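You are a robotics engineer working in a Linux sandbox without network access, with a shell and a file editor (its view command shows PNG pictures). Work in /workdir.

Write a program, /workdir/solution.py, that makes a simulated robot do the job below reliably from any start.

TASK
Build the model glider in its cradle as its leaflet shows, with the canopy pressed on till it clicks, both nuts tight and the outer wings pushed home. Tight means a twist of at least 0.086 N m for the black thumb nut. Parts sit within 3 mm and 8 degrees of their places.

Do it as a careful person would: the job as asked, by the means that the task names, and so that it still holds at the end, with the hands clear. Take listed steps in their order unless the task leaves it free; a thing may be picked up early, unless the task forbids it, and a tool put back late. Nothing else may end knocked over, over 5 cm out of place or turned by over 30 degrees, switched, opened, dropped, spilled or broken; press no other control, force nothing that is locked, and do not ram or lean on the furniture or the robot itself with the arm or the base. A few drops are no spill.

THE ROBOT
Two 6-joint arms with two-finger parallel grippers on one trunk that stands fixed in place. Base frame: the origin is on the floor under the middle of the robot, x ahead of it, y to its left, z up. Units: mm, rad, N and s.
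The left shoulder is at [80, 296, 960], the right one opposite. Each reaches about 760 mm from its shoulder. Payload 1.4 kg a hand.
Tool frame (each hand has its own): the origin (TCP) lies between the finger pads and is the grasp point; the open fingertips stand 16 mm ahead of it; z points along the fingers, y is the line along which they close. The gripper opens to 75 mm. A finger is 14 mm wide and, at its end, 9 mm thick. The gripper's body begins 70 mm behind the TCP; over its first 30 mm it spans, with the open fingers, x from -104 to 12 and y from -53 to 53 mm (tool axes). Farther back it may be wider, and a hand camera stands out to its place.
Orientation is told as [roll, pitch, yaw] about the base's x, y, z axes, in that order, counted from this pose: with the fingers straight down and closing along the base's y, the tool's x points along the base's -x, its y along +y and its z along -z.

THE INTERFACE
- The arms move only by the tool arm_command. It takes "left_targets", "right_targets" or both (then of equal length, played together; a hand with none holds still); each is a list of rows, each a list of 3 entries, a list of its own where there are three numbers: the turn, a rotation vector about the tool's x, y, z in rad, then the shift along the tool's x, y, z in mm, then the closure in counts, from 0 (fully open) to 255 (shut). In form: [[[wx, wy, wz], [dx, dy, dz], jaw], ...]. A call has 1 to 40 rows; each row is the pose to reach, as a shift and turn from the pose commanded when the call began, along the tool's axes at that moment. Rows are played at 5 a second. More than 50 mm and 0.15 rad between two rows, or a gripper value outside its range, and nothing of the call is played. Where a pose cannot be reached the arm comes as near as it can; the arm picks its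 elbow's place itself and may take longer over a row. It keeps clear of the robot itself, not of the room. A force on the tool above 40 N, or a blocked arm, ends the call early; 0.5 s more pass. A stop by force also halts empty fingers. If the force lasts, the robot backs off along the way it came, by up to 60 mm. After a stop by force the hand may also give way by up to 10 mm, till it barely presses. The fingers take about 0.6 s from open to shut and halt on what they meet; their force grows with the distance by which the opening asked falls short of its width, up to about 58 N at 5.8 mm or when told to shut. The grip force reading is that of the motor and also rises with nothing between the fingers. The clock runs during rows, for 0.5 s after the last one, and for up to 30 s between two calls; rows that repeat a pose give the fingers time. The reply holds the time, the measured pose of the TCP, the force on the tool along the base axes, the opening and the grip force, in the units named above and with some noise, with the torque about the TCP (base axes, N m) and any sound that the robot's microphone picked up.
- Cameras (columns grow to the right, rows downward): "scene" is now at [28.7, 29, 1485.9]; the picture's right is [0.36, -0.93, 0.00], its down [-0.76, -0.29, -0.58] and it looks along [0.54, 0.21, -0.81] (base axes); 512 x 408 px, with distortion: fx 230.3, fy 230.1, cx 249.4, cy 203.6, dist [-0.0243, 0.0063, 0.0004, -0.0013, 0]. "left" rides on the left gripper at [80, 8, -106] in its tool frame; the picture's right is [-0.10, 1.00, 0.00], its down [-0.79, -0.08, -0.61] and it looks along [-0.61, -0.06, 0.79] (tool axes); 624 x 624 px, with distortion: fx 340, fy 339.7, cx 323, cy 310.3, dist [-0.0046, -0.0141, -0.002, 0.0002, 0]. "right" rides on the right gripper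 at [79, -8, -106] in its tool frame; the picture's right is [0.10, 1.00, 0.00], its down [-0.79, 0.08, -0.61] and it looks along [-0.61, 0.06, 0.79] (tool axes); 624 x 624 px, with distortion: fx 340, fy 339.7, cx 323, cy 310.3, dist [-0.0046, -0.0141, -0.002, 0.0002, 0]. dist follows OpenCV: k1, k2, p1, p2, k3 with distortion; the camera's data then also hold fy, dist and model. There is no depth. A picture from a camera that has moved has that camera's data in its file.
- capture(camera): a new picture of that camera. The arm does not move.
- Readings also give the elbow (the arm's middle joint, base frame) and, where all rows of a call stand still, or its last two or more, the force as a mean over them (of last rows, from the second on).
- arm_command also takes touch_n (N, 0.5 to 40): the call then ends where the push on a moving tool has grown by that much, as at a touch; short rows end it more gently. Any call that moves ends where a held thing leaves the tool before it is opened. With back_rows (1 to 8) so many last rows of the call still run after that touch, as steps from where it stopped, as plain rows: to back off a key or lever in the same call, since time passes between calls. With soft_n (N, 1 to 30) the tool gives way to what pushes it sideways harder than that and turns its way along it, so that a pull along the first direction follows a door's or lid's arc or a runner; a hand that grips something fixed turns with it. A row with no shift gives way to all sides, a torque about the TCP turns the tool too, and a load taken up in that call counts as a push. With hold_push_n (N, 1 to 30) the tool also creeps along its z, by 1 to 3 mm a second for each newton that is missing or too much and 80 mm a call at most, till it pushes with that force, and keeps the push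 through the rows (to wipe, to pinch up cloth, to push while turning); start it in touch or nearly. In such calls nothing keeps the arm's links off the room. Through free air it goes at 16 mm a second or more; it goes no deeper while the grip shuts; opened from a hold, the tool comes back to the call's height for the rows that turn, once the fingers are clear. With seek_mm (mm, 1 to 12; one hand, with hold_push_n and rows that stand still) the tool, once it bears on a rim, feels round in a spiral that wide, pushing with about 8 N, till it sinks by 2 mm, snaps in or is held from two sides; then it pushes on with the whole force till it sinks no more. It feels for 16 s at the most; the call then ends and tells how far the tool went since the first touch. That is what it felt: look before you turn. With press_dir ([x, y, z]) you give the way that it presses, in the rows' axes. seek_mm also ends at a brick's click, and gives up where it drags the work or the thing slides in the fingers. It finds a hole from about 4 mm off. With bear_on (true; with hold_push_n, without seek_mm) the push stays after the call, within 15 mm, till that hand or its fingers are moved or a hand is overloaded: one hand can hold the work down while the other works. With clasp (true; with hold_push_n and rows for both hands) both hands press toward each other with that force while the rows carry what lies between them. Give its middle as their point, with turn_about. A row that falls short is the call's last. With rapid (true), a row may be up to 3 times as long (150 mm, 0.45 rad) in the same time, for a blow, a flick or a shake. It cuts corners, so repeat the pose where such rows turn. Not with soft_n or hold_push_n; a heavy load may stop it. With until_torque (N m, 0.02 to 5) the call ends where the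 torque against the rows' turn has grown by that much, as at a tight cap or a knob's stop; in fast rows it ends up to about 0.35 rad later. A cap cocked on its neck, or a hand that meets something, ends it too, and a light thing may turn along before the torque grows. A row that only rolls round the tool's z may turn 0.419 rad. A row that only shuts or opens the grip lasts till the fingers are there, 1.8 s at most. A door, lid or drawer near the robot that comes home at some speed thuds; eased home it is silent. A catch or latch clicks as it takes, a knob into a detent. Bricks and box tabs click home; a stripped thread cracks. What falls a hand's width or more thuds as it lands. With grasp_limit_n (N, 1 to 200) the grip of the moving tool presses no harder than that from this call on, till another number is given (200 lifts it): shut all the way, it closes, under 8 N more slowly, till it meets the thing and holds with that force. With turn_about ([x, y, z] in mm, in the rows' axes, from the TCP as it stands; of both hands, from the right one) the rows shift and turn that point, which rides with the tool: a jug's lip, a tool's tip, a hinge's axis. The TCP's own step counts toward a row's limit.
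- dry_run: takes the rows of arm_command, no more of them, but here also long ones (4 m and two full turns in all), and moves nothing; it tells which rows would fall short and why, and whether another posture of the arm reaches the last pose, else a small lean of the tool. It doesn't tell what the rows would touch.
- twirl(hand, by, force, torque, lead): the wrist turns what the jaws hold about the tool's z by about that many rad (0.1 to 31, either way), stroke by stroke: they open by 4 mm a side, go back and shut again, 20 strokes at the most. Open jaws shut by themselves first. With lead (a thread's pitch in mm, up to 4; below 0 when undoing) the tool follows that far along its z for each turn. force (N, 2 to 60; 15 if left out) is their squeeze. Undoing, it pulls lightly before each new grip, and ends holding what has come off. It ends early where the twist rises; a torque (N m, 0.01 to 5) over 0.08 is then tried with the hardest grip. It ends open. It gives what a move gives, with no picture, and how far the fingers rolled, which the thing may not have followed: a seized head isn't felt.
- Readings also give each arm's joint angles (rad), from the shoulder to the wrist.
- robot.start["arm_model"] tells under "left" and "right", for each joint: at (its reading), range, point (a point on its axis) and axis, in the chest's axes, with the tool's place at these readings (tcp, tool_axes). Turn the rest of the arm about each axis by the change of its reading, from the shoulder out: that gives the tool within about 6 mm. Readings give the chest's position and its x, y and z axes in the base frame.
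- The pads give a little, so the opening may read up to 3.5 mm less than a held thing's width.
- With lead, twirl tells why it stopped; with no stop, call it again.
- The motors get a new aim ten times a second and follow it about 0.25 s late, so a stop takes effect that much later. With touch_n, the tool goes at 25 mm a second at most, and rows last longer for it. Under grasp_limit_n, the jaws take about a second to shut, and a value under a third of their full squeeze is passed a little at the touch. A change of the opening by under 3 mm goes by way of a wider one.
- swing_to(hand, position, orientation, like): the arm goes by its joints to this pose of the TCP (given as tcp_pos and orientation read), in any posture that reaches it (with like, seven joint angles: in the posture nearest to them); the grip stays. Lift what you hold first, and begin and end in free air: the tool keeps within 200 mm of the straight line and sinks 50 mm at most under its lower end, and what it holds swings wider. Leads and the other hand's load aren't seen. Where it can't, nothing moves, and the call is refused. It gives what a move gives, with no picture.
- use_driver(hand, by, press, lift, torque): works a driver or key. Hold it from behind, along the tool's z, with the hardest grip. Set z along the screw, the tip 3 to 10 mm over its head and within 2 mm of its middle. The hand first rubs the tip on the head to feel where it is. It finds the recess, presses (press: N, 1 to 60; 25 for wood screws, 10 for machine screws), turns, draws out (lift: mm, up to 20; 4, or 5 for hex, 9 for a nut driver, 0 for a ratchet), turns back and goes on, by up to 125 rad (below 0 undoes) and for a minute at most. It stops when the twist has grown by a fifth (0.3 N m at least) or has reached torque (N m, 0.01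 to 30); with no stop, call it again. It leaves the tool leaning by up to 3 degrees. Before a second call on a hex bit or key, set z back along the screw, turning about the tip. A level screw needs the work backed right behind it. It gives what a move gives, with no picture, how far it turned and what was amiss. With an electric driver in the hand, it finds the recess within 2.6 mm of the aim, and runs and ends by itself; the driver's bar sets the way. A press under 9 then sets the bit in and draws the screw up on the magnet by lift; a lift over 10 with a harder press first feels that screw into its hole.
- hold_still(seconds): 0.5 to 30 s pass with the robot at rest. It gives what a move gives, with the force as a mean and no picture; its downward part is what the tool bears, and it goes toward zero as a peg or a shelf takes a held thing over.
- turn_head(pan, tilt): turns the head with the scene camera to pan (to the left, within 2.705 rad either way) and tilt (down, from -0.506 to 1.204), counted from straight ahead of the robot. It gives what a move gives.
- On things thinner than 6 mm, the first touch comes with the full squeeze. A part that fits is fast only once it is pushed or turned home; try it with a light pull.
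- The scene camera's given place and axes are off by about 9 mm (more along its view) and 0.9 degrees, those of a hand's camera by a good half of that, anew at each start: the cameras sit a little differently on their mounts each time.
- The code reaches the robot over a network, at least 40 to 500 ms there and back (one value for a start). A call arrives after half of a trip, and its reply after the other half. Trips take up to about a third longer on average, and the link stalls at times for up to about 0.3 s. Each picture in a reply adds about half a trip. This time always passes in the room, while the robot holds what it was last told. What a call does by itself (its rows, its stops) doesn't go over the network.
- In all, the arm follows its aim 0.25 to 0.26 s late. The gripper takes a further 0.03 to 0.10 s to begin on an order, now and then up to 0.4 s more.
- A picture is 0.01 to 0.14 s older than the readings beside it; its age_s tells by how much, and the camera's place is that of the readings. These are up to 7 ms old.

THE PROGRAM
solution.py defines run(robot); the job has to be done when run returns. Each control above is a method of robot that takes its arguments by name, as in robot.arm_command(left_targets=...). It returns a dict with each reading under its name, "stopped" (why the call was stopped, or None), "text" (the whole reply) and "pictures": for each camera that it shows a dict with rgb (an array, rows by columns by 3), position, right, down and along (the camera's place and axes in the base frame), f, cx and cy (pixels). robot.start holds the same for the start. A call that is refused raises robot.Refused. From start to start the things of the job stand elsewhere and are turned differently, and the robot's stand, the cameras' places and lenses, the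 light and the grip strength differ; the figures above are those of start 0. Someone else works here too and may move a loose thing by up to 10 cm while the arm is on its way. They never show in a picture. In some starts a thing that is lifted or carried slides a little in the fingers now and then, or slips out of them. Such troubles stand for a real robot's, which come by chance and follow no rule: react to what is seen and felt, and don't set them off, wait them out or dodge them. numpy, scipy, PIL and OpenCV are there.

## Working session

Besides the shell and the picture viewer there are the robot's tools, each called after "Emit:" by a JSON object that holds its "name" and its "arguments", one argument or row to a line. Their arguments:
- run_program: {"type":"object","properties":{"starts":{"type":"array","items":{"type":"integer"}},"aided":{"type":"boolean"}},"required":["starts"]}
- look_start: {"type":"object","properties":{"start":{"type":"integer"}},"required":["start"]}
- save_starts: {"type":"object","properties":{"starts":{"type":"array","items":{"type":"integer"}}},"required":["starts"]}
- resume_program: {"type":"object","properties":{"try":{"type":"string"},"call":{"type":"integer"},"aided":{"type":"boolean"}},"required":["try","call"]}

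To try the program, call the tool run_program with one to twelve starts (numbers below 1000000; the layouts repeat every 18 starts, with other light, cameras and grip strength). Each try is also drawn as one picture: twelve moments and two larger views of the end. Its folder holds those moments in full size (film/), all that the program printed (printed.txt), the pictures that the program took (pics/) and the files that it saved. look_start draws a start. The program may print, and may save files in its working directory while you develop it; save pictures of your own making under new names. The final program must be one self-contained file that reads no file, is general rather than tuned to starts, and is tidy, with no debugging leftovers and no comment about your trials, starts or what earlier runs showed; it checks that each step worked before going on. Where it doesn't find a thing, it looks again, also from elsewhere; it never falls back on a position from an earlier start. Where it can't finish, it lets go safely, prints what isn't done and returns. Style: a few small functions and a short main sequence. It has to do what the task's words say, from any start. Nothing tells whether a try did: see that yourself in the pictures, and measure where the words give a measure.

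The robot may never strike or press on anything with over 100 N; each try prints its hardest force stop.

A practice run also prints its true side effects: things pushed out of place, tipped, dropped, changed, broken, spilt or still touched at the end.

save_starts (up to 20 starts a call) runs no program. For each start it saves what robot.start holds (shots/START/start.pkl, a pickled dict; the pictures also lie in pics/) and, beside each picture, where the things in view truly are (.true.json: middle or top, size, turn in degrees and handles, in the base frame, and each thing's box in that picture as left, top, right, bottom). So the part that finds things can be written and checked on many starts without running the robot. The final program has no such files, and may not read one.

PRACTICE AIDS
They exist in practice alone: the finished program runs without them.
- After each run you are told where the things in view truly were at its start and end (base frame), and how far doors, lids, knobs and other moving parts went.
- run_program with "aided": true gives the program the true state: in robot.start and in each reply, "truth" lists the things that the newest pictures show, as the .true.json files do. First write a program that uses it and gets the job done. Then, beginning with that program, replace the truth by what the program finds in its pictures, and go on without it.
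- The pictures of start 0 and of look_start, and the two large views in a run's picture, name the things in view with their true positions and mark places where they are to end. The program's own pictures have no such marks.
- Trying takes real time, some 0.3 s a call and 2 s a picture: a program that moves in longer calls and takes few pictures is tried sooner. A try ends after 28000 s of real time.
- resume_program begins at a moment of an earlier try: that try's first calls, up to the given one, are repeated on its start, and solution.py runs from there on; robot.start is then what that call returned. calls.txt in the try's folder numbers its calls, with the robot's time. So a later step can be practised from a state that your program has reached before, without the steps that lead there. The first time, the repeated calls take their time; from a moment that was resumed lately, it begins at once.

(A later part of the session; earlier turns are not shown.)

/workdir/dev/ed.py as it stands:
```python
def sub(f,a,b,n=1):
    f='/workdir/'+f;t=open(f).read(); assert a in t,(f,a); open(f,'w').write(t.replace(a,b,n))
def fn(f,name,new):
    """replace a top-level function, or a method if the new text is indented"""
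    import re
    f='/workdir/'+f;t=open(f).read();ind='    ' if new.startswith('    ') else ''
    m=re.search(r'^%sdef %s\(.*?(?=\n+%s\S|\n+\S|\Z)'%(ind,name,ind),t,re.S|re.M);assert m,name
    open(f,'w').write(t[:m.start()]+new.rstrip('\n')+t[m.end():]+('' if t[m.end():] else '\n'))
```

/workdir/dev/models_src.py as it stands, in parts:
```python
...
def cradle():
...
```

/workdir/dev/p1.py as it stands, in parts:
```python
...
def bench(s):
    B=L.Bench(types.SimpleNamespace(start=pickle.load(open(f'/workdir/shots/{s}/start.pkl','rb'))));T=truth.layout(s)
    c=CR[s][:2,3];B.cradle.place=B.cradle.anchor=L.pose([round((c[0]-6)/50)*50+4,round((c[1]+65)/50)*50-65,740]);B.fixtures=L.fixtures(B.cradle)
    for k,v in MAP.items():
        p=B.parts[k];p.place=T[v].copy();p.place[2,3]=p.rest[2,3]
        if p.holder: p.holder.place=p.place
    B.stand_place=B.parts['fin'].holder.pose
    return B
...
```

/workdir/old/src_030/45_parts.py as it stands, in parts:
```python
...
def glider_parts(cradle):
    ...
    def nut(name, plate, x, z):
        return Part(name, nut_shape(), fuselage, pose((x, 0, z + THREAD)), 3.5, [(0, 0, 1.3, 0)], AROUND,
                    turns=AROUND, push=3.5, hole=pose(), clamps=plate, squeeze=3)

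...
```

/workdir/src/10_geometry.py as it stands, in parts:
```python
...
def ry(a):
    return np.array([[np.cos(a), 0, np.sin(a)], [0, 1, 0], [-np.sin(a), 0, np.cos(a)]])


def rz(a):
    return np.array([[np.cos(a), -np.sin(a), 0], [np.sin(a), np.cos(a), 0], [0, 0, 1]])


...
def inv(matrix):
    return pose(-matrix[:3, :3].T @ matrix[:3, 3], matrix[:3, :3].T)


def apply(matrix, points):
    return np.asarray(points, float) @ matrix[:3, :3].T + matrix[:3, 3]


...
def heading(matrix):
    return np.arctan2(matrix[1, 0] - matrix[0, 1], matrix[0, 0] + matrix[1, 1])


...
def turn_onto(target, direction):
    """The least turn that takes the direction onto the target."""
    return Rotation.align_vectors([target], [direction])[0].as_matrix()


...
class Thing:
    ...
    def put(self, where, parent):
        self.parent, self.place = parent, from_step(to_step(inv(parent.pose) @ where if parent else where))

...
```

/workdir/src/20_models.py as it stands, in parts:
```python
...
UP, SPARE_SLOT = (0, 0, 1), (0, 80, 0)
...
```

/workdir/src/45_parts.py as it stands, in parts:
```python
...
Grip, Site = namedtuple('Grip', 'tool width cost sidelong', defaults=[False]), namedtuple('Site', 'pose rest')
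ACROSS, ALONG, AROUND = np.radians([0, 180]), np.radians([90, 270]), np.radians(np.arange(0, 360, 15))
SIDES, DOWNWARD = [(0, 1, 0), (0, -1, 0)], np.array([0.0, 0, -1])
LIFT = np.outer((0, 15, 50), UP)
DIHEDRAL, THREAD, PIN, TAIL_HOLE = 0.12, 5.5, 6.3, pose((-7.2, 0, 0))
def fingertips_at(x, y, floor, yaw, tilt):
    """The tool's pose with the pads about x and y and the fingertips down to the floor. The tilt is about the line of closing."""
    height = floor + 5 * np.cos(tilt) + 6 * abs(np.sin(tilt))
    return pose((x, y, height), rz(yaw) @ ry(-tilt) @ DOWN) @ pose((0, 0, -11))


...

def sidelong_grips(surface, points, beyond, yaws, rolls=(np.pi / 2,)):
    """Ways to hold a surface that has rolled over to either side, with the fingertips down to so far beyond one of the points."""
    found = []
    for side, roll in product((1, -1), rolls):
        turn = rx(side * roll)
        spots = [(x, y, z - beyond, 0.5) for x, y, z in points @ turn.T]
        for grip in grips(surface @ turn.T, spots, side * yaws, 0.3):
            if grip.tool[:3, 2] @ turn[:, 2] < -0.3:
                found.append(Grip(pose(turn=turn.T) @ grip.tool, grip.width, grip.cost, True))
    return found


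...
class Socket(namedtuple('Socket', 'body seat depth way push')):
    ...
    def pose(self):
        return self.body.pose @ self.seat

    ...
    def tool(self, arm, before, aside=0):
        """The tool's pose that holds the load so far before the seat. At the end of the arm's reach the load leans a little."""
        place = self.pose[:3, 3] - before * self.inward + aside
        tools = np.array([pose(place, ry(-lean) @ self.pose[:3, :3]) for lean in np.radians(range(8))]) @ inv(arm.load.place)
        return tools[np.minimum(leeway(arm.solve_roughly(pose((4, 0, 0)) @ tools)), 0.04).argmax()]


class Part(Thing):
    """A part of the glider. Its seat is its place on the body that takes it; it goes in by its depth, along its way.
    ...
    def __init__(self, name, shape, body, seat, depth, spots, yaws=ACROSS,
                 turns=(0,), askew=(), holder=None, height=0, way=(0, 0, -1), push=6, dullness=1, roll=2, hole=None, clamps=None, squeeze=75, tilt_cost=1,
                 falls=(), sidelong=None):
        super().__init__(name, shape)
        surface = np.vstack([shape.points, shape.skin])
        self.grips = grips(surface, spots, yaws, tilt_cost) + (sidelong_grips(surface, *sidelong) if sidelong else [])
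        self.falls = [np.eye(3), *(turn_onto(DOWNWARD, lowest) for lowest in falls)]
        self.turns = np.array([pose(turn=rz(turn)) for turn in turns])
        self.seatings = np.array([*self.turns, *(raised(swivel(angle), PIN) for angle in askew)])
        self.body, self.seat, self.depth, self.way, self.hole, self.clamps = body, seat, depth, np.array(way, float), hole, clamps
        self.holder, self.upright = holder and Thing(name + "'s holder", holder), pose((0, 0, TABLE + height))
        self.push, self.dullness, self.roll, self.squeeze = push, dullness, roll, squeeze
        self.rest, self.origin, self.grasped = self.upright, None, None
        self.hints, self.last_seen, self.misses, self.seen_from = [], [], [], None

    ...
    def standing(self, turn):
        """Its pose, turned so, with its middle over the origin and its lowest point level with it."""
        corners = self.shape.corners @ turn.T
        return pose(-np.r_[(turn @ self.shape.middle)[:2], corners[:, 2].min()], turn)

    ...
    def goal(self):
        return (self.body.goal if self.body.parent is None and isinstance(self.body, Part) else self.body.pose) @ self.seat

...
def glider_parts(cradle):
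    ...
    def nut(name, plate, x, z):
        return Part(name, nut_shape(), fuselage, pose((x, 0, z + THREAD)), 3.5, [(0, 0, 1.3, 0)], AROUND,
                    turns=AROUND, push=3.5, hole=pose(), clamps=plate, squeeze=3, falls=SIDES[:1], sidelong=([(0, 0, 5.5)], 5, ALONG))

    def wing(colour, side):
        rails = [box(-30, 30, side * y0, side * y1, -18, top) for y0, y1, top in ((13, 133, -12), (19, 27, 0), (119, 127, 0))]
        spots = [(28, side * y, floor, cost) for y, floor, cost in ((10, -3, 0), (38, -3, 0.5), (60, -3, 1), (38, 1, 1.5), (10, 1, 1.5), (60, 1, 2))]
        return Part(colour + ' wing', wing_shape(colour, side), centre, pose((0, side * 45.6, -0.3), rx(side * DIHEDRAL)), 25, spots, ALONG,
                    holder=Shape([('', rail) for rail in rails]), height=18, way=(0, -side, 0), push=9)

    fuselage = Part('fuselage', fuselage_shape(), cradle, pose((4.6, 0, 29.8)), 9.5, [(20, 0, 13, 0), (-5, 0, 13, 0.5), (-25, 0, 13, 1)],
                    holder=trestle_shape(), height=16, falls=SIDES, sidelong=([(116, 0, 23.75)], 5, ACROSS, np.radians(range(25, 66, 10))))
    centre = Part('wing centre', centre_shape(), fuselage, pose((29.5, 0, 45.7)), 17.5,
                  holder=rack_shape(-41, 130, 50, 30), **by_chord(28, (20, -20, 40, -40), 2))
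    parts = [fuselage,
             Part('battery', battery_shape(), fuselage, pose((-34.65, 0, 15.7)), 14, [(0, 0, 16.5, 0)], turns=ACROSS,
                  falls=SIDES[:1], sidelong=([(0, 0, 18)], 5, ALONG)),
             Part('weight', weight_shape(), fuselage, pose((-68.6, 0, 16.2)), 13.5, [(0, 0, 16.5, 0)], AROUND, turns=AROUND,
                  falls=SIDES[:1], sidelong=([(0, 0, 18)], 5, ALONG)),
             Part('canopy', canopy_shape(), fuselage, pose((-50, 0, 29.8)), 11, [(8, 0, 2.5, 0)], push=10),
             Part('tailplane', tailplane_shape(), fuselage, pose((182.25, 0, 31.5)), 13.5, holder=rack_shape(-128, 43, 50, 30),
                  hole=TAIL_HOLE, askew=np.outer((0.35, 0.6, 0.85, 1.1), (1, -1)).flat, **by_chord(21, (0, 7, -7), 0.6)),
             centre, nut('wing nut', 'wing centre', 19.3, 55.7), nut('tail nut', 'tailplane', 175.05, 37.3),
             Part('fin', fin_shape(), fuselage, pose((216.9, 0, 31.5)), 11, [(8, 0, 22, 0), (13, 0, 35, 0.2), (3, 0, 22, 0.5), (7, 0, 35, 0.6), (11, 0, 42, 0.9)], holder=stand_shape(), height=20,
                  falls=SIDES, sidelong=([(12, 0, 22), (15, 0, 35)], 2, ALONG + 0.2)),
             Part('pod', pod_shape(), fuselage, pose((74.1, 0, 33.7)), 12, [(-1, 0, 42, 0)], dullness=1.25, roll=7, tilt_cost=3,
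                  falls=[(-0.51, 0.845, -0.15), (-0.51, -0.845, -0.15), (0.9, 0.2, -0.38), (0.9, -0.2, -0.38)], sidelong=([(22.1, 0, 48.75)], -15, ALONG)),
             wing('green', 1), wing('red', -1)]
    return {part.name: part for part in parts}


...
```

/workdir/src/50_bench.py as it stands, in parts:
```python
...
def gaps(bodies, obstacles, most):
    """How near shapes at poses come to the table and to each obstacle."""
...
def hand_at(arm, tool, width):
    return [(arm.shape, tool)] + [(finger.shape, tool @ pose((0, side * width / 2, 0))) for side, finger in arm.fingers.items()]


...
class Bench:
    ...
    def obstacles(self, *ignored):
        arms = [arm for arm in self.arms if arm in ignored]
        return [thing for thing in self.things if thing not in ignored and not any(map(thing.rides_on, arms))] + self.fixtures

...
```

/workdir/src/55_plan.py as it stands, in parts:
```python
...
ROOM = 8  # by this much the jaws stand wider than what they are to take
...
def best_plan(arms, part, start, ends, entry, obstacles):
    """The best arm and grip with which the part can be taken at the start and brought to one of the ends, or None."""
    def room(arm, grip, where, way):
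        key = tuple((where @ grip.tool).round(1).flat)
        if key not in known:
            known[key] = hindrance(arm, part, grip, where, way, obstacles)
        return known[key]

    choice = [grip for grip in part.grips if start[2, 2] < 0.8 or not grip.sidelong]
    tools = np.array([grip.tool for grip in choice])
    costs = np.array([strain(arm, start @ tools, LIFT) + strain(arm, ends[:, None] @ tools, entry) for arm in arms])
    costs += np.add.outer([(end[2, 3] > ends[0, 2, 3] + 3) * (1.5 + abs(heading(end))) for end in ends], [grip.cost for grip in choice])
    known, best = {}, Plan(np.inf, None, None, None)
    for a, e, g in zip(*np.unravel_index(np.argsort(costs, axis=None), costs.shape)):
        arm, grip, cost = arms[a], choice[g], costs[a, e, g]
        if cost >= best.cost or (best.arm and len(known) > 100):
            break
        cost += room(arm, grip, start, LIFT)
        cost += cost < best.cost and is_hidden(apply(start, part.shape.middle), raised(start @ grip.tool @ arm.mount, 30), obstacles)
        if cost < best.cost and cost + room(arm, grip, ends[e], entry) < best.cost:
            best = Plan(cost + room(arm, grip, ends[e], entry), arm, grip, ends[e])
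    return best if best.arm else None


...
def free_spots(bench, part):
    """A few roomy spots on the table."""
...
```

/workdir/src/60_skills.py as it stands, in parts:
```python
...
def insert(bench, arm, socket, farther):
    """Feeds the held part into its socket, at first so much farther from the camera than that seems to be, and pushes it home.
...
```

```bash
cd /workdir && cat dev/mock.py dev/logs.py dev/near.py; cat src/30_vision.py
```

```text
"""mock.py "layouts": runs the main sequence on a contact-free, picture-free mock robot"""
import sys,time,pickle,types,traceback; sys.path.insert(0,'/workdir/dev')
import p1,numpy as np
from scipy.spatial.transform import Rotation as R
L=p1.L;L.fmt=lambda v,n=1:'['+' '.join('%.*f'%(n,x) for x in v)+']'
OUT=[]
def say(*a,loud=False):
    if a[0] in('TROUBLE','SKIP','STOPOVER','WRENCH','POKE','PRESS') : OUT.append(' '.join(map(str,a[:5 if a[0]=='STOPOVER' else 9])))
    if a[0]=='PLAN' and float(a[3])>6: OUT.append(' '.join(map(str,a[1:])))
    if a[0]=='stroke': OUT.append('st %s%s'%a[1:3])
L.say=say;L.fit=lambda *a,**k:1.0;L.STATE=1
def look(s):
    s.picture=copy.copy(PIC);s.picture.camera=s.pose@s.mount;return s.picture
import copy;PIC=L.Picture(pickle.load(open("/workdir/shots/0/start.pkl","rb"))["pictures"]["left"],np.eye(4));PIC.cover=lambda t:None;PIC.free[400:]=0;L.Arm.look=look

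L.insert=lambda b,arm,s,f:(setattr(arm,'clicked',True),arm.stir(s.tool(arm,s.depth),np.eye(3)[:2]*5),arm.line_to(s.tool(arm,0)),True)[3];L.FRICTION*=0
_take=L.grasp
def take(b,p,a,g): b.robot.w=g.width-1;_take(b,p,a,g);b.robot.w=16.5
L.grasp=take
class Fake:
    def __init__(s,B): s.B=B;s.cmd={a.name:a.shoulder@L.forward(a.joints) for a in B.arms};s.w=16.5;s.rows=s.calls=s.turn=0
    def arm_command(s,rapid=False,until_torque=None,**k):
        (key,rows),=k.items();h=key.split('_')[0];arm=s.B.arms[h=='right'];T0=prev=s.cmd[h];s.calls+=1;s.rows+=len(rows);stop=None
        for w,d,j in rows:
            T=T0@L.from_step(np.r_[d,w]);st=L.to_step(L.inv(prev)@T);f=3 if rapid else 1
            assert np.linalg.norm(st[:3])<50*f and np.linalg.norm(st[3:])<.15*f,'row too long'
            if L.leeway(L.inverse(L.inv(arm.shoulder)@T))<0: OUT.append('LIMIT')
            prev=T
            if until_torque:
                s.turn+=1
                if s.turn%60>56: stop='torque grew';break
        s.cmd[h]=T
        return {'text':'','stopped':stop,h+'_tcp_pos':T[:3,3],h+'_orientation':R.from_matrix(T[:3,:3]@L.DOWN).as_euler('xyz'),h+'_width':s.w if 75*(1-j/255)<s.w-1.5 else 75*(1-j/255),h+'_wrist_force':[0]*3,h+'_ft_torque':[0]*3}
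L.Arm.clicked=property(lambda s:True,lambda s,v:None);L.Arm.renew_aim=lambda s:None;Fake.Refused=KeyError;L.print=lambda *a:OUT.append(' '.join(a))
def ck(b,p):
    p.n=getattr(p,'n',0)+1
    if p.n==2: p.place=p.seat@L.raised(L.swivel(0.1),5)
    if p.n==3: p.place=p.seat
L.check_askew=ck
_B=L.Bench
for s in eval(sys.argv[1]):
    L.Bench=_B;B=p1.bench(s);B.robot=F=Fake(B);OUT.clear();t0=time.time();L.Bench=lambda r:B
    for a in B.arms: a.robot=F
    B.find_cradle=lambda:0;B.calibrate=lambda a:0;B.survey=lambda w:len(w)>1 or (_ for _ in ()).throw(L.Trouble('survey'))
    try: L.run(F)
    except Exception: OUT.append(traceback.format_exc()[-600:])
    print(s,'%.0fs %d calls'%(time.time()-t0,F.calls),' | '.join(OUT),flush=True)
"""pictures and fits of dev runs"""
import sys,pickle,glob,cv2,numpy as np
sys.path.insert(0,'/workdir/dev')
import lib
from geo import save
def fits(run):
    run='/workdir/runs/'+run;D=pickle.load(open(run+'/log.pkl','rb'))
    P={int(f.split('/')[-1].split('_')[0]):f for f in glob.glob(run+'/pics/*.png')}
    shots=[l for l in D['log'] if l['pics']];files=[P[k] for k in sorted(P) if k>0][-len(shots):]
    S={l['n']:(f,list(l['pics'].values())[0]) for l,f in zip(shots,files)}
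    for f in D['fits']: f['file'],f['shot']=S[f['call']]
    return D['fits']
def picture(L,f):
    p=L.Picture(dict(f['shot'],rgb=cv2.imread(f['file'])[...,::-1].copy()),f['camera']);p.free=np.unpackbits(f['free'])[:p.free.size].reshape(p.free.shape).copy();return p
def ortho(p,T,O,u,v,ur,vr,s=6,grid=10,label=''):
    A,B=np.meshgrid(np.arange(ur[0],ur[1],1/s),np.arange(vr[1],vr[0],-1/s))
    X=np.array(O)+A[...,None]*np.array(u)+B[...,None]*np.array(v)
    im=cv2.remap(p.rgb.astype('u1'),p.project(X@T[:3,:3].T+T[:3,3]).astype('f4'),None,cv2.INTER_CUBIC)
    for a in range(int(np.ceil(ur[0]/grid))*grid,int(ur[1]),grid):
        x=int(round((a-ur[0])*s));cv2.putText(im,str(a),(x-10,im.shape[0]-4),0,0.38,(0,255,255))
        for b in range(int(np.ceil(vr[0]/grid))*grid,int(vr[1]),grid): cv2.drawMarker(im,(x,int(round((vr[1]-b)*s))),(255,0,255),cv2.MARKER_CROSS,4)
    for b in range(int(np.ceil(vr[0]/grid))*grid,int(vr[1]),grid): cv2.putText(im,str(b),(0,int((vr[1]-b)*s)+4),0,0.38,(0,255,255))
    cv2.putText(im,label,(30,12),0,0.45,(255,255,0));return im
def scene(L,f,B):
    """sets the bench's things to the logged scene; parts near their seats ride on their bodies"""
    S=f['scene'];B.cradle.place=B.cradle.anchor=S['cradle']
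    for p in B.parts.values():
        p.parent=None;p.place=S.get(p.name)
        if p.holder: p.holder.place=S.get(p.holder.name)
        if p.place is not None and p.body.place is not None and (p.body is B.cradle or p.body.parent):
            if np.linalg.norm((p.place-p.body.pose@p.seat)[:3,3])<(7 if 'nut' in p.name else 3): p.put(p.place,p.body);p.anchor=p.place
    return B
def truths(run):
    D=pickle.load(open('/workdir/runs/'+run+'/log.pkl','rb'));return {e['n']:{t['name']:t for t in e['rep'].get('truth') or []} for e in D['log']}
"""near.py size n RUN:FROM-TO:name ...: the closest pictures of a thing, cropped about its true place"""
import sys; sys.path.insert(0,'/workdir/dev')
import p1,cv2,numpy as np,pickle,glob
from geo import save
L=p1.L;ims=[];mm,n=int(sys.argv[1]),int(sys.argv[2])
def shots(run):
    D=pickle.load(open('/workdir/runs/'+run+'/log.pkl','rb'))
    P={int(f.split('/')[-1].split('_')[0]):f for f in glob.glob('/workdir/runs/'+run+'/pics/*.png')}
    S=[l for l in D['log'] if l['pics']];return zip(S,[P[k] for k in sorted(P) if k>0][-len(S):])
for spec in sys.argv[3:]:
    run,at,name=spec.split(':');a,b=map(int,at.split('-'));out=[]
    for l,f in shots(run.replace('_','_start')):
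        t=[t for t in l['rep'].get('truth') or [] if name in t['name'] and 'holder' not in t['name']]
        if not t or not a<=l['n']<=b: continue
        T=L.camera_pose(list(l['pics'].values())[0]);v=L.apply(L.inv(T),np.array(t[0]['centre'],float));u=v[:2]/v[2]*340+312
        if v[2]>0 and (abs(u-312)<250).all(): out.append((np.linalg.norm(v)+300*(u[1]<200),f,u,v[2],l['n']))
    for d,f,u,z,c in sorted(out,key=lambda o:o[0])[:2*n:2]:
        im=cv2.imread(f)[...,::-1];s=400/(mm*340/z);M=np.array([[-s,0,200+s*u[0]],[0,-s,200+s*u[1]]]);im=cv2.warpAffine(im,M,(400,400),flags=cv2.INTER_CUBIC)
        cv2.putText(im,'%s %d'%(run,c),(3,14),0,.5,(255,255,0));ims.append(im)
save(ims[:12],'/tmp/m1.png',min(4,len(ims)))
# ---------------------------------------------------------------- vision

class Picture:
    """A picture with its camera's pose, its colours balanced on the green mat."""

    def __init__(self, shot, camera):
        self.camera, self.maps = camera, {}
        self.matrix = np.array([[shot['f'], 0, shot['cx']], [0, shot['fy'], shot['cy']], [0, 0, 1]])
        self.dist = np.array(shot['dist'], float)
        self.rgb = shot['rgb'].astype('f4')
        hue, saturation, value = cv2.split(cv2.cvtColor(self.rgb, cv2.COLOR_RGB2HSV))
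        mat = (abs(hue - 145) < 30) & (abs(saturation - 0.37) < 0.17) & (value > 40)
        gain = COLOURS['mat'][0] / np.median(self.rgb[mat], axis=0) if mat.mean() > 0.02 else np.ones(3)
        self.tint, self.light = tint_and_light(cv2.GaussianBlur(self.rgb, (0, 0), 0.6) * gain.astype('f4'))
        self.free = np.pad(np.ones(np.array(mat.shape) - 12, 'u1'), 6)

    @property
    def eye(self):
        return self.camera[:3, 3]

    def cover(self, things):
        """Leaves out the part of the picture that these things take up."""
        for thing in things:
            for _, corners in thing.shape.solids[:1 if thing.name in ('left', 'right') else None]:
                outline = cv2.convexHull(self.project(apply(thing.pose, corners)).clip(-3000, 3000).round().astype('i4'))
                cv2.fillConvexPoly(self.free, outline, 0)
                cv2.polylines(self.free, [outline], True, 0, 6)

    def project(self, points):
        local = (points - self.eye) @ self.camera[:3, :3]
        x, y = (local[..., k] / np.maximum(local[..., 2], 1e-3) for k in (0, 1))
        k1, k2, p1, p2, _ = self.dist
        r2 = np.minimum(x * x + y * y, 2.5)
        radial = 1 + k1 * r2 + k2 * r2 * r2
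        u, v = x * radial + 2 * p1 * x * y + p2 * (r2 + 2 * x * x), y * radial + p1 * (r2 + 2 * y * y) + 2 * p2 * x * y
        return np.stack([u, v], -1) * np.diag(self.matrix)[:2] + self.matrix[:2, 2]

    def is_free(self, pixels):
        at = np.clip(pixels.round(), 0, np.array(self.free.shape[::-1]) - 1).astype(int)
        return self.free[at[..., 1], at[..., 0]] > 0

    def shows(self, points, blockers=(), grow=0.4):
        shown = self.is_free(self.project(points))
        for thing in blockers:
            into = inv(thing.pose)
            shown[shown] = ~thing.shape.hides(apply(into, points[shown]), apply(into, self.eye), grow)
        return shown

    def likeness(self, colour):
        """For each pixel, from 0 to 1, how well it suits the colour."""
        if colour not in self.maps:
            rgb, tolerance, darkest, lightest = COLOURS[colour]
            off_tint = norm(self.tint - tint_and_light(np.array(rgb, 'f4'))[0], axis=-1) / tolerance
            off_light = (self.light - np.clip(self.light, np.log(darkest + 10), np.log(lightest + 10))) / 0.15
            self.maps[colour] = np.exp(-0.5 * (off_tint ** 2 + off_light ** 2)).astype('f4')
        return self.maps[colour]

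    def suits(self, colours, pixels):
        """The likeness at rows of pixels, each row for its own colour."""
        result = np.zeros(pixels.shape[:2], 'f4')
        for colour in set(colours):
            result[colours == colour] = pick(self.likeness(colour), pixels[colours == colour])
        return result


def camera_pose(shot):
    return pose(shot['position'], Rotation.from_matrix(np.c_[shot['right'], shot['down'], shot['along']]).as_matrix())


def tint_and_light(rgb):
    return (rgb + 12) / (rgb + 12).sum(-1, keepdims=True), np.log(rgb.max(-1) + 10)


def pick(image, pixels, kind=cv2.INTER_LINEAR):
    return cv2.remap(image, pixels.astype('f4'), None, kind, borderMode=cv2.BORDER_REPLICATE)


def trace(picture, thing, scene):
    """The thing's edge samples that the picture should show: points, pixels, outward normals in the picture,
    their shift per mm of the point's shift, lengths in pixels, colours, and which lie on the silhouette."""
    shape, where = thing.shape, thing.pose
    index, rim = shape.outline(apply(inv(where), picture.eye))
    points = apply(where, shape.points[index])
    shown = picture.shows(points, [other for other in scene if other is not thing])
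    index, rim, points = index[shown], rim[shown], points[shown]
    pixels = picture.project(points)
    slope = np.stack([(picture.project(points + 0.01 * axis) - pixels) / 0.01 for axis in np.eye(3)], 2)
    along, outward = (np.einsum('nij,nj->ni', slope, v[index] @ where[:3, :3].T) for v in (shape.along, shape.outward))
    normal = unit(along[:, ::-1] * (1, -1))
    normal *= np.where((normal * outward).sum(1) < 0, -1, 1)[:, None]
    length = norm(along, axis=1) * shape.length[index]
    return points, pixels, normal, np.einsum('ni,nij->nj', normal, slope), length, shape.colour[index], rim, index


def edge_profile(picture, pixels, normal, colours, reach):
    """Along each normal, in half pixels out to the reach: the picture's gradient, and from 0 to 1 how much it looks like that edge."""
    offsets = np.arange(-reach - 0.5, reach + 0.6, 0.5)
    line = pixels[:, None] + offsets[:, None] * normal[:, None]
    across = (normal[:, ::-1] * (1, -1))[:, None]
    rgb = sum(pick(picture.rgb, line + k * across, cv2.INTER_CUBIC) for k in (-1, 0, 1)) / 3
    gradient = norm(rgb[:, 2:] - rgb[:, :-2], axis=2)
    inside = picture.suits(colours, line[:, 1:-1] - 1.8 * normal[:, None])
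    peak = gradient >= maximum_filter1d(gradient, 5, axis=1)
    strength = np.maximum(gradient - 3, 0)
    return gradient, peak * strength / (strength + 8) * (0.3 + 0.7 * inside)


def gather(pictures, things, scene, pivot, reach):
    """For all shown edge samples: their outward shift in pixels per step of the pivot, their weights and their profiles."""
    rows = []
    for picture, thing in product(pictures, things):
        points, pixels, normal, slope, length, colours, rim, _ = trace(picture, thing, scene)
        if len(points):
            shift = np.c_[slope @ pivot[:3, :3], np.cross(points - pivot[:3, 3], slope) @ pivot[:3, :3], rim]
            rows.append((shift, np.minimum(length, 4), *edge_profile(picture, pixels, normal, colours, reach)))
    return [np.concatenate(column) for column in zip(*rows)]


def coarse_step(shift, weight, likely, sigma, reach):
    """The step that lays the most edge samples on likely edges, by an annealed random search."""
    random = np.random.default_rng(0)
    rows = random.choice(len(weight), 250, p=weight / weight.sum())
    shift, likely = shift[rows, :6], likely[rows]
    steps = random.normal(size=(3000, 6)) * sigma * random.uniform(0.3, 1.3, (3000, 1))
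    for blur in np.geomspace(max(reach / 8, 1.2), 0.8, 5):
        near = np.exp(-0.5 * (np.arange(-6, 6.1, 0.5) / blur) ** 2)
        padded = np.pad(likely, ((0, 0), (13, 13)))
        table = (sliding_window_view(padded, len(near), axis=1) * near).max(2)
        at = np.clip(np.rint(2 * (steps @ shift.T + reach) + 1).astype(int), 0, table.shape[1] - 1)
        score = 60 * table[np.arange(len(rows)), at].mean(1) - 0.5 * ((steps / sigma) ** 2).sum(1)
        best = steps[np.argsort(-score)[:60]]
        scatter = np.linalg.inv(6 * shift.T @ shift / len(rows) / blur ** 2 + np.diag(4 / sigma ** 2))
        steps = np.vstack([best, np.repeat(best, 16, 0) + random.normal(size=(960, 6)) @ np.linalg.cholesky(scatter).T])
    return best[0]


def nearest_edges(gradient, likely, reach):
    """For each profile, the offset of its likeliest edge near the middle, and how likely that is."""
    offsets = np.arange(-reach, reach + 0.1, 0.5)
    at = 1 + (likely * np.exp(-0.5 * (offsets / (0.55 * reach)) ** 2))[:, 1:-1].argmax(1)
    before, here, after = (gradient[np.arange(len(at)), at + k] for k in (-1, 0, 1))
    fraction = np.clip(0.25 * (before - after) / np.minimum(before + after - 2 * here, -1e-6), -0.25, 0.25)
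    return offsets[at] + fraction, likely[np.arange(len(at)), at]


def fit(pictures, thing, sigma, scene, pivot=None):
    """Moves the thing, with all that rides on it, until its edges lie on those in the pictures. Sigma tells how far off
    it may be, along and about the pivot's axes. Returns the share of its outline that the pictures bear out."""
    things = [other for other in scene if other.rides_on(thing)]
    pivot = pose(thing.middle, thing.pose[:3, :3]) if pivot is None else pivot
    grip, step = inv(pivot) @ thing.pose, np.zeros(7)
    prior = np.diag(np.r_[sigma, 0.25] ** -2.0)
    for stage, reach in enumerate((2, 0, 4, 3, 2.5, 2.5)):
        reach = reach or np.clip(np.ceil(2.5 * np.percentile(norm(shift[:, :6] * sigma, axis=1), 95)), 5, 40)
        rows = gather(pictures, things, scene, pivot @ from_step(step), reach)
        if not rows or rows[1].sum() < 25:
            return 0.0
        shift, weight, gradient, likely = rows
        if stage == 1:
            step[:6] = coarse_step(shift, weight, likely, sigma, reach)
        elif stage > 1:
            offset, sure = nearest_edges(gradient, likely, reach)
            offset, change = offset - shift[:, 6] * step[6], np.zeros(7)
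            for _ in range(4):
                miss = offset - shift @ change
                trust = weight * sure / (1 + (miss / (reach / 4)) ** 2) ** 2 / (1 + weight.sum() / 1200)
                change = np.linalg.solve(shift.T * trust @ shift + prior, shift.T @ (trust * offset) - prior @ step)
            step += change
        thing.put(pivot @ from_step(step) @ grip, thing.parent)
    return float(np.average(np.minimum(sure / 0.5, 1) * np.exp(-0.5 * (miss / 0.9) ** 2), weights=weight))


def colour_scores(picture, shape, poses):
    """For each pose, how well the faces' colours show within the outline and not just outside of it."""
    skin = np.flatnonzero((shape.skin_colour != '') & (shape.distance(shape.skin) > -0.2))[:110]
    edge = np.random.default_rng(0).choice(np.flatnonzero((shape.normal1 != shape.normal2).any(1) & (shape.colour != '')), 260)
    turns, shifts = poses[:, :3, :3], poses[:, None, :3, 3]
    view = unit(np.einsum('nji,nj->ni', turns, picture.eye - poses[:, :3, 3]) - shape.middle)
    margin = 2 + 2 * norm(picture.eye - poses[0, :3, 3]) / picture.matrix[0, 0]
    facing = np.maximum(shape.skin_normal[skin] @ view.T, 0)
    on_rim = (shape.normal1[edge] @ view.T) * (shape.normal2[edge] @ view.T) < 0
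    inside, outside = (picture.project(points @ turns.transpose(0, 2, 1) + shifts).transpose(1, 0, 2)
                       for points in (shape.skin[skin], shape.points[edge] + margin * unit(shape.outward[edge])))
    within = np.where(picture.is_free(inside), picture.suits(shape.skin_colour[skin], inside), 0.3)
    beyond = np.where(picture.is_free(outside), picture.suits(shape.colour[edge], outside), 0.3)
    return (within * facing).sum(0) / (facing.sum(0) + 1e-6) * (1 - (beyond * on_rim).sum(0) / (on_rim.sum(0) + 1e-6))


def level_poses(places, rest):
    """The resting pose, turned about the vertical and shifted, for rows of (x, y, heading)."""
    poses = np.tile(np.eye(4), (len(places), 1, 1))
    poses[:, :3, :3], poses[:, :2, 3] = Rotation.from_euler('z', places[:, 2:]).as_matrix(), places[:, :2]
    return poses @ rest


def guesses(picture, shape, rest, blockers, count=3):
    """The likeliest few poses of a shape that rests so somewhere on the table, judged by colours."""
    random, middle = np.random.default_rng(0), apply(rest, shape.middle)
    rest, pitch = pose(-middle * (1, 1, 0)) @ rest, np.clip(shape.radius / 5, 3, 12)
    upward = (shape.skin_normal @ rest[2, :3] > 0.5) & (shape.distance(shape.skin) > -0.2)
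    colour = max(COLOURS, key=list(shape.skin_colour[upward]).count)
    height = apply(rest, shape.skin[upward & (shape.skin_colour == colour)])[:, 2].mean()
    grid = np.array(list(product(np.arange(*WORKSPACE[0], pitch), np.arange(*WORKSPACE[1], pitch), [height])))
    grid = grid[picture.shows(grid)]
    size = int(np.clip(shape.radius * picture.matrix[0, 0] / (picture.eye[2] - TABLE) / 2, 1, 15))
    near_mat = cv2.dilate(picture.likeness('mat'), np.ones((4 * size + 9,) * 2))
    promise = cv2.blur(picture.likeness(colour), (size, size)) * np.maximum(near_mat, rest[2, 3] > TABLE + 50)
    promise = promise[tuple(picture.project(grid).round().astype(int).T[::-1])] * picture.shows(grid, blockers, 3.0)
    seeds = grid[np.argsort(-promise)[:min(500, (promise > 0.15).sum())], :2]
    if not len(seeds):
        return []
    places = np.c_[seeds[random.integers(len(seeds), size=3000)], random.uniform(-np.pi, np.pi, 3000)]
    scale = np.array([pitch, pitch, 0.25])
    for shrink in (1, 0.6, 0.35, 0.2, 0):
        scores = colour_scores(picture, shape, level_poses(places, rest))
        order = np.argsort(-scores)
        cells = np.floor(places[order] / (scale * (3, 3, 2) * max(shrink, 0.6)))
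        best = order[np.sort(np.unique(cells, axis=0, return_index=True)[1])][:60]
        places = np.repeat(places[best], 12, 0)
        places[np.arange(len(places)) % 12 > 0] += random.normal(size=(11 * len(best), 3)) * scale * shrink
    found = []
    for where, score in zip(level_poses(places[::12], rest), scores[best]):
        if score > 0.2 and all(norm(apply(where, shape.corners) - apply(other, shape.corners), axis=1).max() > shape.radius for other in found):
            found.append(where)
    return found[:count]
```

```bash
cd /workdir && for r in runs/030_*; do echo $r $(grep END $r/notes.txt | tail -1) $(tail -1 $r/calls.txt | cut -c1-40); done; nproc; cat dev/drops.py dev/events.py; python3 dev/drops.py 2>&1 | tail -30
```

```text
runs/030_start138 996 END t=3724 cpu=175 !! 996 2306.3 s arm_command
runs/030_start139 826 END t=3163 cpu=204 !! 826 1958.4 s arm_command
runs/030_start140 825 END t=3072 cpu=173 !! 825 1689.8 s arm_command
runs/030_start141 851 END t=3261 cpu=180 !! 851 1811.3 s arm_command
runs/030_start142 1230 END t=4865 cpu=1167 !! 1230 3155.1 s arm_command
runs/030_start143 834 END t=3195 cpu=181 !! 834 1957.4 s arm_command
runs/030_start144 438 END t=2148 cpu=223 !! 438 1093.5 s arm_command
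runs/030_start145 924 END t=3662 cpu=178 !! 924 2293.1 s arm_command
runs/030_start146 971 END t=3553 cpu=186 !! 971 2060.3 s arm_command
runs/030_start147 1090 END t=3818 cpu=188 !! 1090 2203.1 s arm_command
runs/030_start148 440 END t=1742 cpu=221 !! 440 878.7 s arm_command
runs/030_start149 229 END t=1526 cpu=284 !! 229 763.1 s arm_command
2
"""drops.py GLOB: moments when a held thing left the tool"""
import re,glob,sys,pickle
for d in sorted(glob.glob('runs/%s*/notes.txt'%sys.argv[1])):
    part='';out=[];n=0
    for l in open(d):
        m=re.match(r'(\d+) (PLAN|STOPOVER) (\w+ ?\w*?) (left|right)',l)
        if m: part=m[3];n+=1
        if 'left the tool' in l or 'thud' in l: out.append('%s %s %s'%(l.split()[0],part,'thud' if 'thud' in l else 'left'))
    if out: print(d[5:-10],n,' | '.join(out[:8]))
"""events.py RUNS: chance events (drops; jumps while no hand is near) and how the part came to rest"""
import sys,glob,pickle,numpy as np
for run in sys.argv[1:]:
  for d in sorted(glob.glob('/workdir/runs/%s_start*'%run)):
    try: D=pickle.load(open(d+'/log.pkl','rb'))
    except Exception: continue
    last={};out=[];L=D['log'];hands=np.zeros((2,3));prev=hands
    def later(i,name,n=6):
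        r=None
        for e in L[i:]:
            c=[t for t in e['rep'].get('truth') or [] if t['name']==name]
            if c:
                r=c;n-=1
                if n==0: break
        return ' '.join('(%d,%d,%d y%d t%d)'%(*t['centre'],t['yaw'],t['tilt']) for t in r or [])
    for i,e in enumerate(L):
        r=e['rep']
        if 'left_tcp_pos' in r: prev=hands;hands=np.array([r['left_tcp_pos'],r['right_tcp_pos']])
        T=[t for t in r.get('truth') or [] if 'holder' not in t['name']]
        if 'left the tool' in (r.get('stopped') or ''):
            h=hands[int('right hand' in r['stopped'])]
            c=min(((np.linalg.norm(np.array(v[0])-p),k) for k,v in last.items() for p in (prev[int('right hand' in r['stopped'])],)),default=(0,'?'))[1]
            out.append('%d DROP %s from %s -> %s'%(e['n'],c,h.astype(int),later(i,c)))
        for t in T:
            if 'nut' in t['name']: continue
            if t['name'] in last:
                p,j=last[t['name']]
                if np.linalg.norm(np.array(t['centre'])-p)>25 and i-j<4 and min(np.linalg.norm(x-p) for x in (*hands,*prev))>75 and p[2]<790 and t['centre'][2]<790: out.append('%d MOVED %s %s -> %s'%(e['n'],t['name'],np.round(p).astype(int),later(i,t['name'])))
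            last[t['name']]=(np.array(t['centre']),i)
    if out: print(d[14:],len(L),' | '.join(out)[:420])
Traceback (most recent call last):
  File "/workdir/dev/drops.py", line 3, in <module>
    for d in sorted(glob.glob('runs/%s*/notes.txt'%sys.argv[1])):
                                                   ~~~~~~~~^^^
IndexError: list index out of range
```

```bash
cd /workdir && export OMP_NUM_THREADS=1; timeout 500 python3 dev/events.py 025 027 028 029 030 | cut -c1-330
```

```text
025_start88 828 175 MOVED brass nose weight [415  75 752] -> (434,94,752 y103 t0)
027_start92 941 885 DROP brass nose weight from [ 497 -190  878] -> (393,-70,798 y-45 t0)
028_start124 842 164 MOVED brass nose weight [426  36 752] -> (458,35,752 y102 t0)
028_start125 616 348 DROP blue fin from [487 -56 954] -> (574,31,782 y-87 t0)
029_start130 942 348 DROP white wing centre from [ 442 -162  797] -> (448,-117,763 y-101 t0)
030_start139 826 12 MOVED grey motor pod [442  31 769] -> (393,104,754 y-64 t82)
030_start143 834 121 MOVED grey motor pod [581 255 769] -> (678,228,754 y-89 t82)
030_start144 438 330 DROP orange tailplane from [634  55 876] -> (615,78,751 y-55 t2)
030_start148 440 263 DROP brass nose weight from [486 104 916] -> (620,219,752 y-57 t180)
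030_start149 229 147 DROP white fuselage from [ 472 -183  853] -> (517,-220,773 y-58 t77)
```

```bash
cd /workdir && export OMP_NUM_THREADS=1; cat dev/ed.py; sed -n 1,60p src/10_geometry.py; cat src/00_head.py
```

```text
def sub(f,a,b,n=1):
    f='/workdir/'+f;t=open(f).read(); assert a in t,(f,a); open(f,'w').write(t.replace(a,b,n))
def fn(f,name,new):
    """replace a top-level function, or a method if the new text is indented"""
    import re
    f='/workdir/'+f;t=open(f).read();ind='    ' if new.startswith('    ') else ''
    m=re.search(r'^%sdef %s\(.*?(?=\n+%s\S|\n+\S|\Z)'%(ind,name,ind),t,re.S|re.M);assert m,name
    open(f,'w').write(t[:m.start()]+new.rstrip('\n')+t[m.end():]+('' if t[m.end():] else '\n'))
# ---------------------------------------------------------------- geometry

def rx(a):
    return np.array([[1, 0, 0], [0, np.cos(a), -np.sin(a)], [0, np.sin(a), np.cos(a)]])


def ry(a):
    return np.array([[np.cos(a), 0, np.sin(a)], [0, 1, 0], [-np.sin(a), 0, np.cos(a)]])


def rz(a):
    return np.array([[np.cos(a), -np.sin(a), 0], [np.sin(a), np.cos(a), 0], [0, 0, 1]])


def pose(position=(0, 0, 0), turn=np.eye(3)):
    matrix = np.eye(4)
    matrix[:3, :3], matrix[:3, 3] = turn, position
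    return matrix


def inv(matrix):
    return pose(-matrix[:3, :3].T @ matrix[:3, 3], matrix[:3, :3].T)


def apply(matrix, points):
    return np.asarray(points, float) @ matrix[:3, :3].T + matrix[:3, 3]


def from_step(step):
    """The pose that a shift and a rotation vector stand for."""
    return pose(step[:3], Rotation.from_rotvec(step[3:6]).as_matrix())


def to_step(matrix):
    return np.r_[matrix[:3, 3], Rotation.from_matrix(matrix[:3, :3]).as_rotvec()]


def heading(matrix):
    return np.arctan2(matrix[1, 0] - matrix[0, 1], matrix[0, 0] + matrix[1, 1])


def raised(matrix, height):
    return pose((0, 0, height)) @ matrix


def unit(vectors):
    return vectors / (norm(vectors, axis=-1, keepdims=True) + 1e-9)


def turn_onto(target, direction):
    """The least turn that takes the direction onto the target."""
    return Rotation.align_vectors([target], [direction])[0].as_matrix()


def spread(shift, turn):
    """Standard deviations of a pose, from mm and degrees."""
    return np.r_[np.ones(3) * shift, np.ones(3) * np.radians(turn)]


class Shape:
"""Builds the model glider in its cradle, in the order of its leaflet. Units: mm, rad, N."""
import re
from collections import namedtuple
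from contextlib import suppress
from copy import copy
from itertools import islice, pairwise, product

import cv2
import numpy as np
from numpy.lib.stride_tricks import sliding_window_view
from numpy.linalg import norm
from scipy.ndimage import maximum_filter1d
from scipy.optimize import least_squares
from scipy.spatial import ConvexHull
from scipy.spatial.transform import Rotation

TABLE = 740.0
WORKSPACE = (160, 740), (-520, 620)
```

```bash
cd /workdir && export OMP_NUM_THREADS=1; cat > /tmp/e1.py <<'EOF'
import sys; sys.path.insert(0,'/workdir/dev')
from ed import sub,fn
f='src/45_parts.py'
fn(f,'grips','''def hold(surface, tool, cost, sidelong=False):
    """Yields the grip that the fingers get at about this pose, unless something wider would come between them."""
    side, across, depth = apply(inv(tool), surface).T
    between = (side < 6) & (side > 0.87 * depth - 20.5) & (abs(depth) < 16)
    held, on_pads = across[between], across[between & (side > -6)]
    if len(on_pads) and np.ptp(held) < np.ptp(on_pads) + 4:
        yield Grip(tool @ pose((0, (held.min() + held.max()) / 2, 0)), np.ptp(held), cost, sidelong)


def grips(surface, spots, yaws, tilt_cost):
    """Ways to hold a surface from above, at spots of (x, y, floor, cost), or at a pinch a little short of them."""
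    for (*spot, cost), yaw, tilt, short in product(spots, yaws, np.radians(range(-45, 66, 5)), (0, 4)):
        yield from hold(surface, pose(rz(yaw) @ (-short, 0, 0)) @ fingertips_at(*spot, yaw, tilt), cost + tilt_cost * tilt ** 2 + 0.6 * short)
''')
fn(f,'sidelong_grips','''def sidelong_grips(surface, points, closings, cost):
    """Ways to hold a surface from any side, with the jaws closing along one of these lines and the fingertips a little past one of the points."""
    for point, closing, sign, angle, past in product(points, closings, (1, -1), np.radians(range(0, 360, 6)), (5, 2.5, 0)):
        yield from hold(surface, pose(point, turn_onto(closing, (0, sign, 0)) @ ry(angle)) @ pose((0, 0, past - 16)), cost + (5 - past) ** 2 / 16, True)
''')
sub(f,"falls=(), sidelong=None):","falls=(), sidelong=()):")
sub(f,"self.grips = grips(surface, spots, yaws, tilt_cost) + (sidelong_grips(surface, *sidelong) if sidelong else [])",
 "self.grips = [*grips(surface, spots, yaws, tilt_cost), *(grip for holds in sidelong for grip in sidelong_grips(surface, *holds))]")
sub(f,", squeeze=3, falls=SIDES[:1], sidelong=([(0, 0, 5.5)], 5, ALONG))",", squeeze=3)")
sub(f,"sidelong=([(116, 0, 23.75)], 5, ACROSS, np.radians(range(25, 66, 10))))","sidelong=[([(116, 0, 23.75)], SLANTS, 0.5)])")
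sub(f,"sidelong=([(0, 0, 18)], 5, ALONG)),","sidelong=by_ends),",2)
sub(f,"sidelong=([(12, 0, 22), (15, 0, 35)], 2, ALONG + 0.2)),","sidelong=[([(x, y, z) for (x, z), y in product(((12, 22), (15, 35)), (2.5, -2.5))], [(0.98, 0, -0.2)], 0)]),")
sub(f,"sidelong=([(22.1, 0, 48.75)], -15, ALONG)),","""
                  sidelong=[([(-1, 0, 48.75)], SLANTS, 0.5), ([(22.1, y, 48.75) for y in (17, -17)], [(1, 0, 0)], 1.2), ([(0, 0, 29)], [UP], 0.5)]),""")
sub(f,"-0.38)], \n","-0.38)],\n")
sub(f,"    fuselage = Part('fuselage'","    by_ends = [([(0, 0, 18), (0, 0, 21)], [(1, 0, 0)], 0.5)]\n    fuselage = Part('fuselage'")
sub(f,"LIFT = np.outer","SLANTS = [(0, np.cos(angle), np.sin(angle)) for angle in np.radians([30, 40, 50, 60, 120, 130, 140, 150])]\nLIFT = np.outer")
f='src/55_plan.py'
sub(f,"""    choice = [grip for grip in part.grips if start[2, 2] < 0.8 or not grip.sidelong]
""","""    choice = [grip for grip in part.grips if not grip.sidelong or (
        start[2, 2] < 0.8 and all(where[2] @ grip.tool[:, 2] < -0.35 for where in (start, ends[0]))
        and gaps(hand_at(arms[0], start @ grip.tool, grip.width + ROOM), [], 1)[0] > 0.8)]
""")
EOF
python3 /tmp/e1.py && (timeout 560 python3 dev/fallen.py pod 18 & timeout 560 python3 dev/fallen.py fin 18; wait)
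```

```text
pod 0(449) NONE SO NONE 10s | 1(531) NONE SO l4.9[9>9]z8 r2.9[33>66] 7s | 2(654) NONE SO l2.8[43>43]z8 r2.9[52>62] 1s | 3(389) l3.1[36>60] 0s | 4(401) NONE SO l2.9[43>43]z8 r2.8[33>66] 2s | 5(482) l3.1[56>30] 0s | 6(426) l2.8[43>48] 0s | 7(322) l3.0[33>66] 0s | 8(568) NONE SO l3.9[19>19]z7 l3.0[43>48] 2s | 9(451) NONE SO l3.0[9>9]z7 l2.9[36>60] 2s | 10(492) NONE SO NONE 13s | 11(468) l4.0[52>36] 0s | 12(503) r2.9[56>30] 0s | 13(455) NONE SO l3.0[9>9]z7 l2.9[36>60] 2s | 14(388) NONE SO l2.7[31>31]z8 r2.8[33>66] 2s | 15(341) NONE SO l2.8[32>32]z8 r2.8[52>62] 3s | 16(440) NONE SO l3.1[10>10]z8 r2.8[33>66] 2s | 17(627) l2.7[33>66] 0s
fin 0(563) NONE SO NONE 9s | 1(554) NONE SO NONE 4s | 2(534) NONE SO NONE 4s | 3(655) NONE SO NONE 2s | 4(508) NONE SO NONE 9s | 5(554) NONE SO NONE 3s | 6(571) NONE SO NONE 5s | 7(647) NONE SO NONE 1s | 8(569) NONE SO l3.4[42>49]z20 l2.5[55>55n] 1s | 9(495) NONE SO NONE 2s | 10(494) NONE SO NONE 11s | 11(513) NONE SO NONE 5s | 12(559) NONE SO NONE 3s | 13(521) NONE SO NONE 7s | 14(428) NONE SO NONE 8s | 15(424) NONE SO NONE 6s | 16(549) NONE SO NONE 12s | 17(623) NONE SO NONE 5s
```

```bash
cd /workdir && export OMP_NUM_THREADS=1; cat > /tmp/f1.py <<'EOF'
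import sys; sys.path.insert(0,'/workdir/dev')
import p1,numpy as np,time
L=p1.L
def d(P,start):
    if not P: return '-'
    a,b=start@P.grip.tool,P.goal@P.grip.tool
    return '%s%.1f[%.0f>%.0f]'%(P.arm.name[0],P.cost,np.degrees(np.arccos(-a[2,2])),np.degrees(np.arccos(-b[2,2])))
for k in eval(sys.argv[1]):
    B=p1.bench(k);p=B.parts['fin']
    for q in B.parts.values():
        if q is p: break
        q.put(q.goal,q.body)
    spot=L.free_spots(B,p)[0]
    print(k,'cradle',B.cradle.pose[:2,3],'stand',p.holder.pose[:2,3].round(),round(np.degrees(L.heading(p.holder.pose))),'spot',spot.round())
    for f in (1,2):
      for name,ends,way in (('seat',p.goal@p.seatings,p.entry),('slot',np.array([p.holder.pose@L.pose(s) for s in((0,0,0),L.SPARE_SLOT)]),L.LIFT)):
        o=[]
        for yaw in np.radians(range(0,360,45)):
            at=L.pose(spot,L.rz(yaw))@p.standing(p.falls[f])
            o.append(d(L.best_plan(B.arms,p,at,ends,way,B.obstacles(p)),at))
        print('  ',f,name,' '.join(o))
EOF
(python3 /tmp/f1.py "[0,1,2]" > /tmp/a.txt & python3 /tmp/f1.py "[4,5,7]" > /tmp/b.txt; wait); cat /tmp/a.txt /tmp/b.txt
```

```text
0 cradle [454. 135.] stand [631. 194.] 15 spot [494. 275. 740.]
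   1 seat - - - - - - - -
   1 slot - - - - - - - -
   2 seat - - - - - - - -
   2 slot - - - - - - - -
1 cradle [454.  85.] stand [624. 152.] 8 spot [394. 345. 740.]
   1 seat - - - - - - - -
   1 slot - - - - - - - -
   2 seat - - - - - - - -
   2 slot - - - - - - - -
2 cradle [454. -65.] stand [598.  -6.] 3 spot [394. 275. 740.]
   1 seat - - - - - - - -
   1 slot - - - - - - - -
   2 seat - - - - - - - -
   2 slot - - - - - - - -
4 cradle [404.  35.] stand [568.  92.] 8 spot [444. 275. 740.]
   1 seat - - - - - - - -
   1 slot - - - - - - - -
   2 seat - - - - - - - -
   2 slot - - - l3.8[24>66] l3.5[24>66] l3.6[42>49] l3.6[36>55] -
5 cradle [404.  85.] stand [562. 156.] -2 spot [464. 405. 740.]
   1 seat - - - - - - - -
   1 slot - - - - - - - -
   2 seat - - - - - - - -
   2 slot - - - - - - - -
7 cradle [454.  35.] stand [561. 119.] 26 spot [394. 375. 740.]
   1 seat - - - - - - - -
   1 slot - - - - - - - -
   2 seat - - - - - - - -
   2 slot l5.5[24>66] l3.6[24>66] - - - l6.5[30>60] - l9.1[36>54]
```

```bash
cd /workdir && export OMP_NUM_THREADS=1; (timeout 300 python3 dev/fallen.py weight 8 & (timeout 300 python3 dev/fallen.py battery 8; timeout 100 python3 dev/fallen.py fuselage 9); wait)
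```

```text
battery 0(511) NONE SO l2.2[6>6]z9 l4.5[30>60] 4s | 1(277) NONE SO l2.3[12>12]z9 l4.0[24>66] 5s | 2(459) NONE SO l4.3[6>6]z9 r4.4[42>48] 5s | 3(548) NONE SO l2.6[6>6]z9 l4.2[30>60] 6s | 4(347) l5.5[24>66] 0s | 5(427) NONE SO l4.1[0>0]z9 l4.3[42>48] 4s | 6(457) l5.0[24>66] 0s | 7(491) l5.0[30>60] 0s
fuselage 0(532) r2.2[38>63] 0s | 1(509) NONE SO NONE 0s | 2(479) r2.2[38>63] 0s | 3(566) r2.2[38>63] 0s | 4(435) r3.1[35>62] 1s | 5(471) r3.2[38>63] 1s | 6(580) r2.0[46>66] 0s | 7(543) r2.3[41>64] 0s | 8(629) NONE SO NONE 0s
weight 0(496) NONE SO l2.5[0>0]z7 l3.5[24>66] 3s | 1(305) NONE SO l2.5[0>0]z7 l3.4[24>66] 5s | 2(486) NONE SO l2.6[6>6]z7 l3.5[24>66] 4s | 3(562) NONE SO l3.8[0>0]z7 l4.3[42>48] 13s | 4(528) l12.5[48>42] SO l2.5[0>0]z7 l3.4[30>60] 8s | 5(421) NONE SO NONE 15s | 6(245) l5.9[36>54] SO l3.0[0>0]z7 l3.7[24>66] 10s | 7(469) NONE SO l2.6[6>6]z7 l3.8[24>66] 11s
```

```bash
cd /workdir && export OMP_NUM_THREADS=1; for s in 139 142 143 144 148 149; do echo $s $(ls runs/030_start$s/pics | wc -l) $(ls runs/030_start$s | grep state | tr '\n' ' '); done; for s in 139 143 149; do grep -E 'TROUBLE|SURVEY|STOPPED' runs/030_start$s/notes.txt | head -8 | cut -c1-150; done
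```

```text
139 400 state_battery.pkl state_canopy.pkl state_fin.pkl state_fuselage.pkl state_surveyed.pkl state_tail_nut.pkl state_tailplane.pkl state_weight.pkl state_wing_centre.pkl state_wing_nut.pkl
142 796 state_battery.pkl state_canopy.pkl state_fuselage.pkl state_surveyed.pkl state_tailplane.pkl state_weight.pkl state_wing_centre.pkl state_wing_nut.pkl
143 368 state_battery.pkl state_canopy.pkl state_fin.pkl state_fuselage.pkl state_surveyed.pkl state_tail_nut.pkl state_tailplane.pkl state_weight.pkl state_wing_centre.pkl state_wing_nut.pkl
144 290 state_battery.pkl state_canopy.pkl state_fuselage.pkl state_surveyed.pkl state_weight.pkl
148 258 state_battery.pkl state_fuselage.pkl state_surveyed.pkl
149 152 state_surveyed.pkl
96 SURVEY pod 0.79 !!
757 TROUBLE pod the pod is not where it was !!
824 SURVEY pod 0.72 !!
824 TROUBLE pod the pod could not be found !!
824 STOPPED the pod could not be found !!
51 SURVEY fusela 1.07 batter 1.04 weight 1.06 red wi 1.04 !!
238 TROUBLE canopy the canopy has not clicked !!
772 TROUBLE pod the pod is not where it was !!
832 SURVEY pod 0.72 !!
832 TROUBLE pod the pod could not be found !!
832 STOPPED the pod could not be found !!
49 SURVEY weight 1.09 fin 1.04 !!
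147 TROUBLE fuselage the right arm was stopped: stopped in row 8 (right hand): the held thing left the tool; the commanded pose is now the measured on
227 SURVEY fusela 0.72 !!
227 TROUBLE fuselage the fuselage could not be found !!
227 STOPPED the fuselage could not be found !!
```

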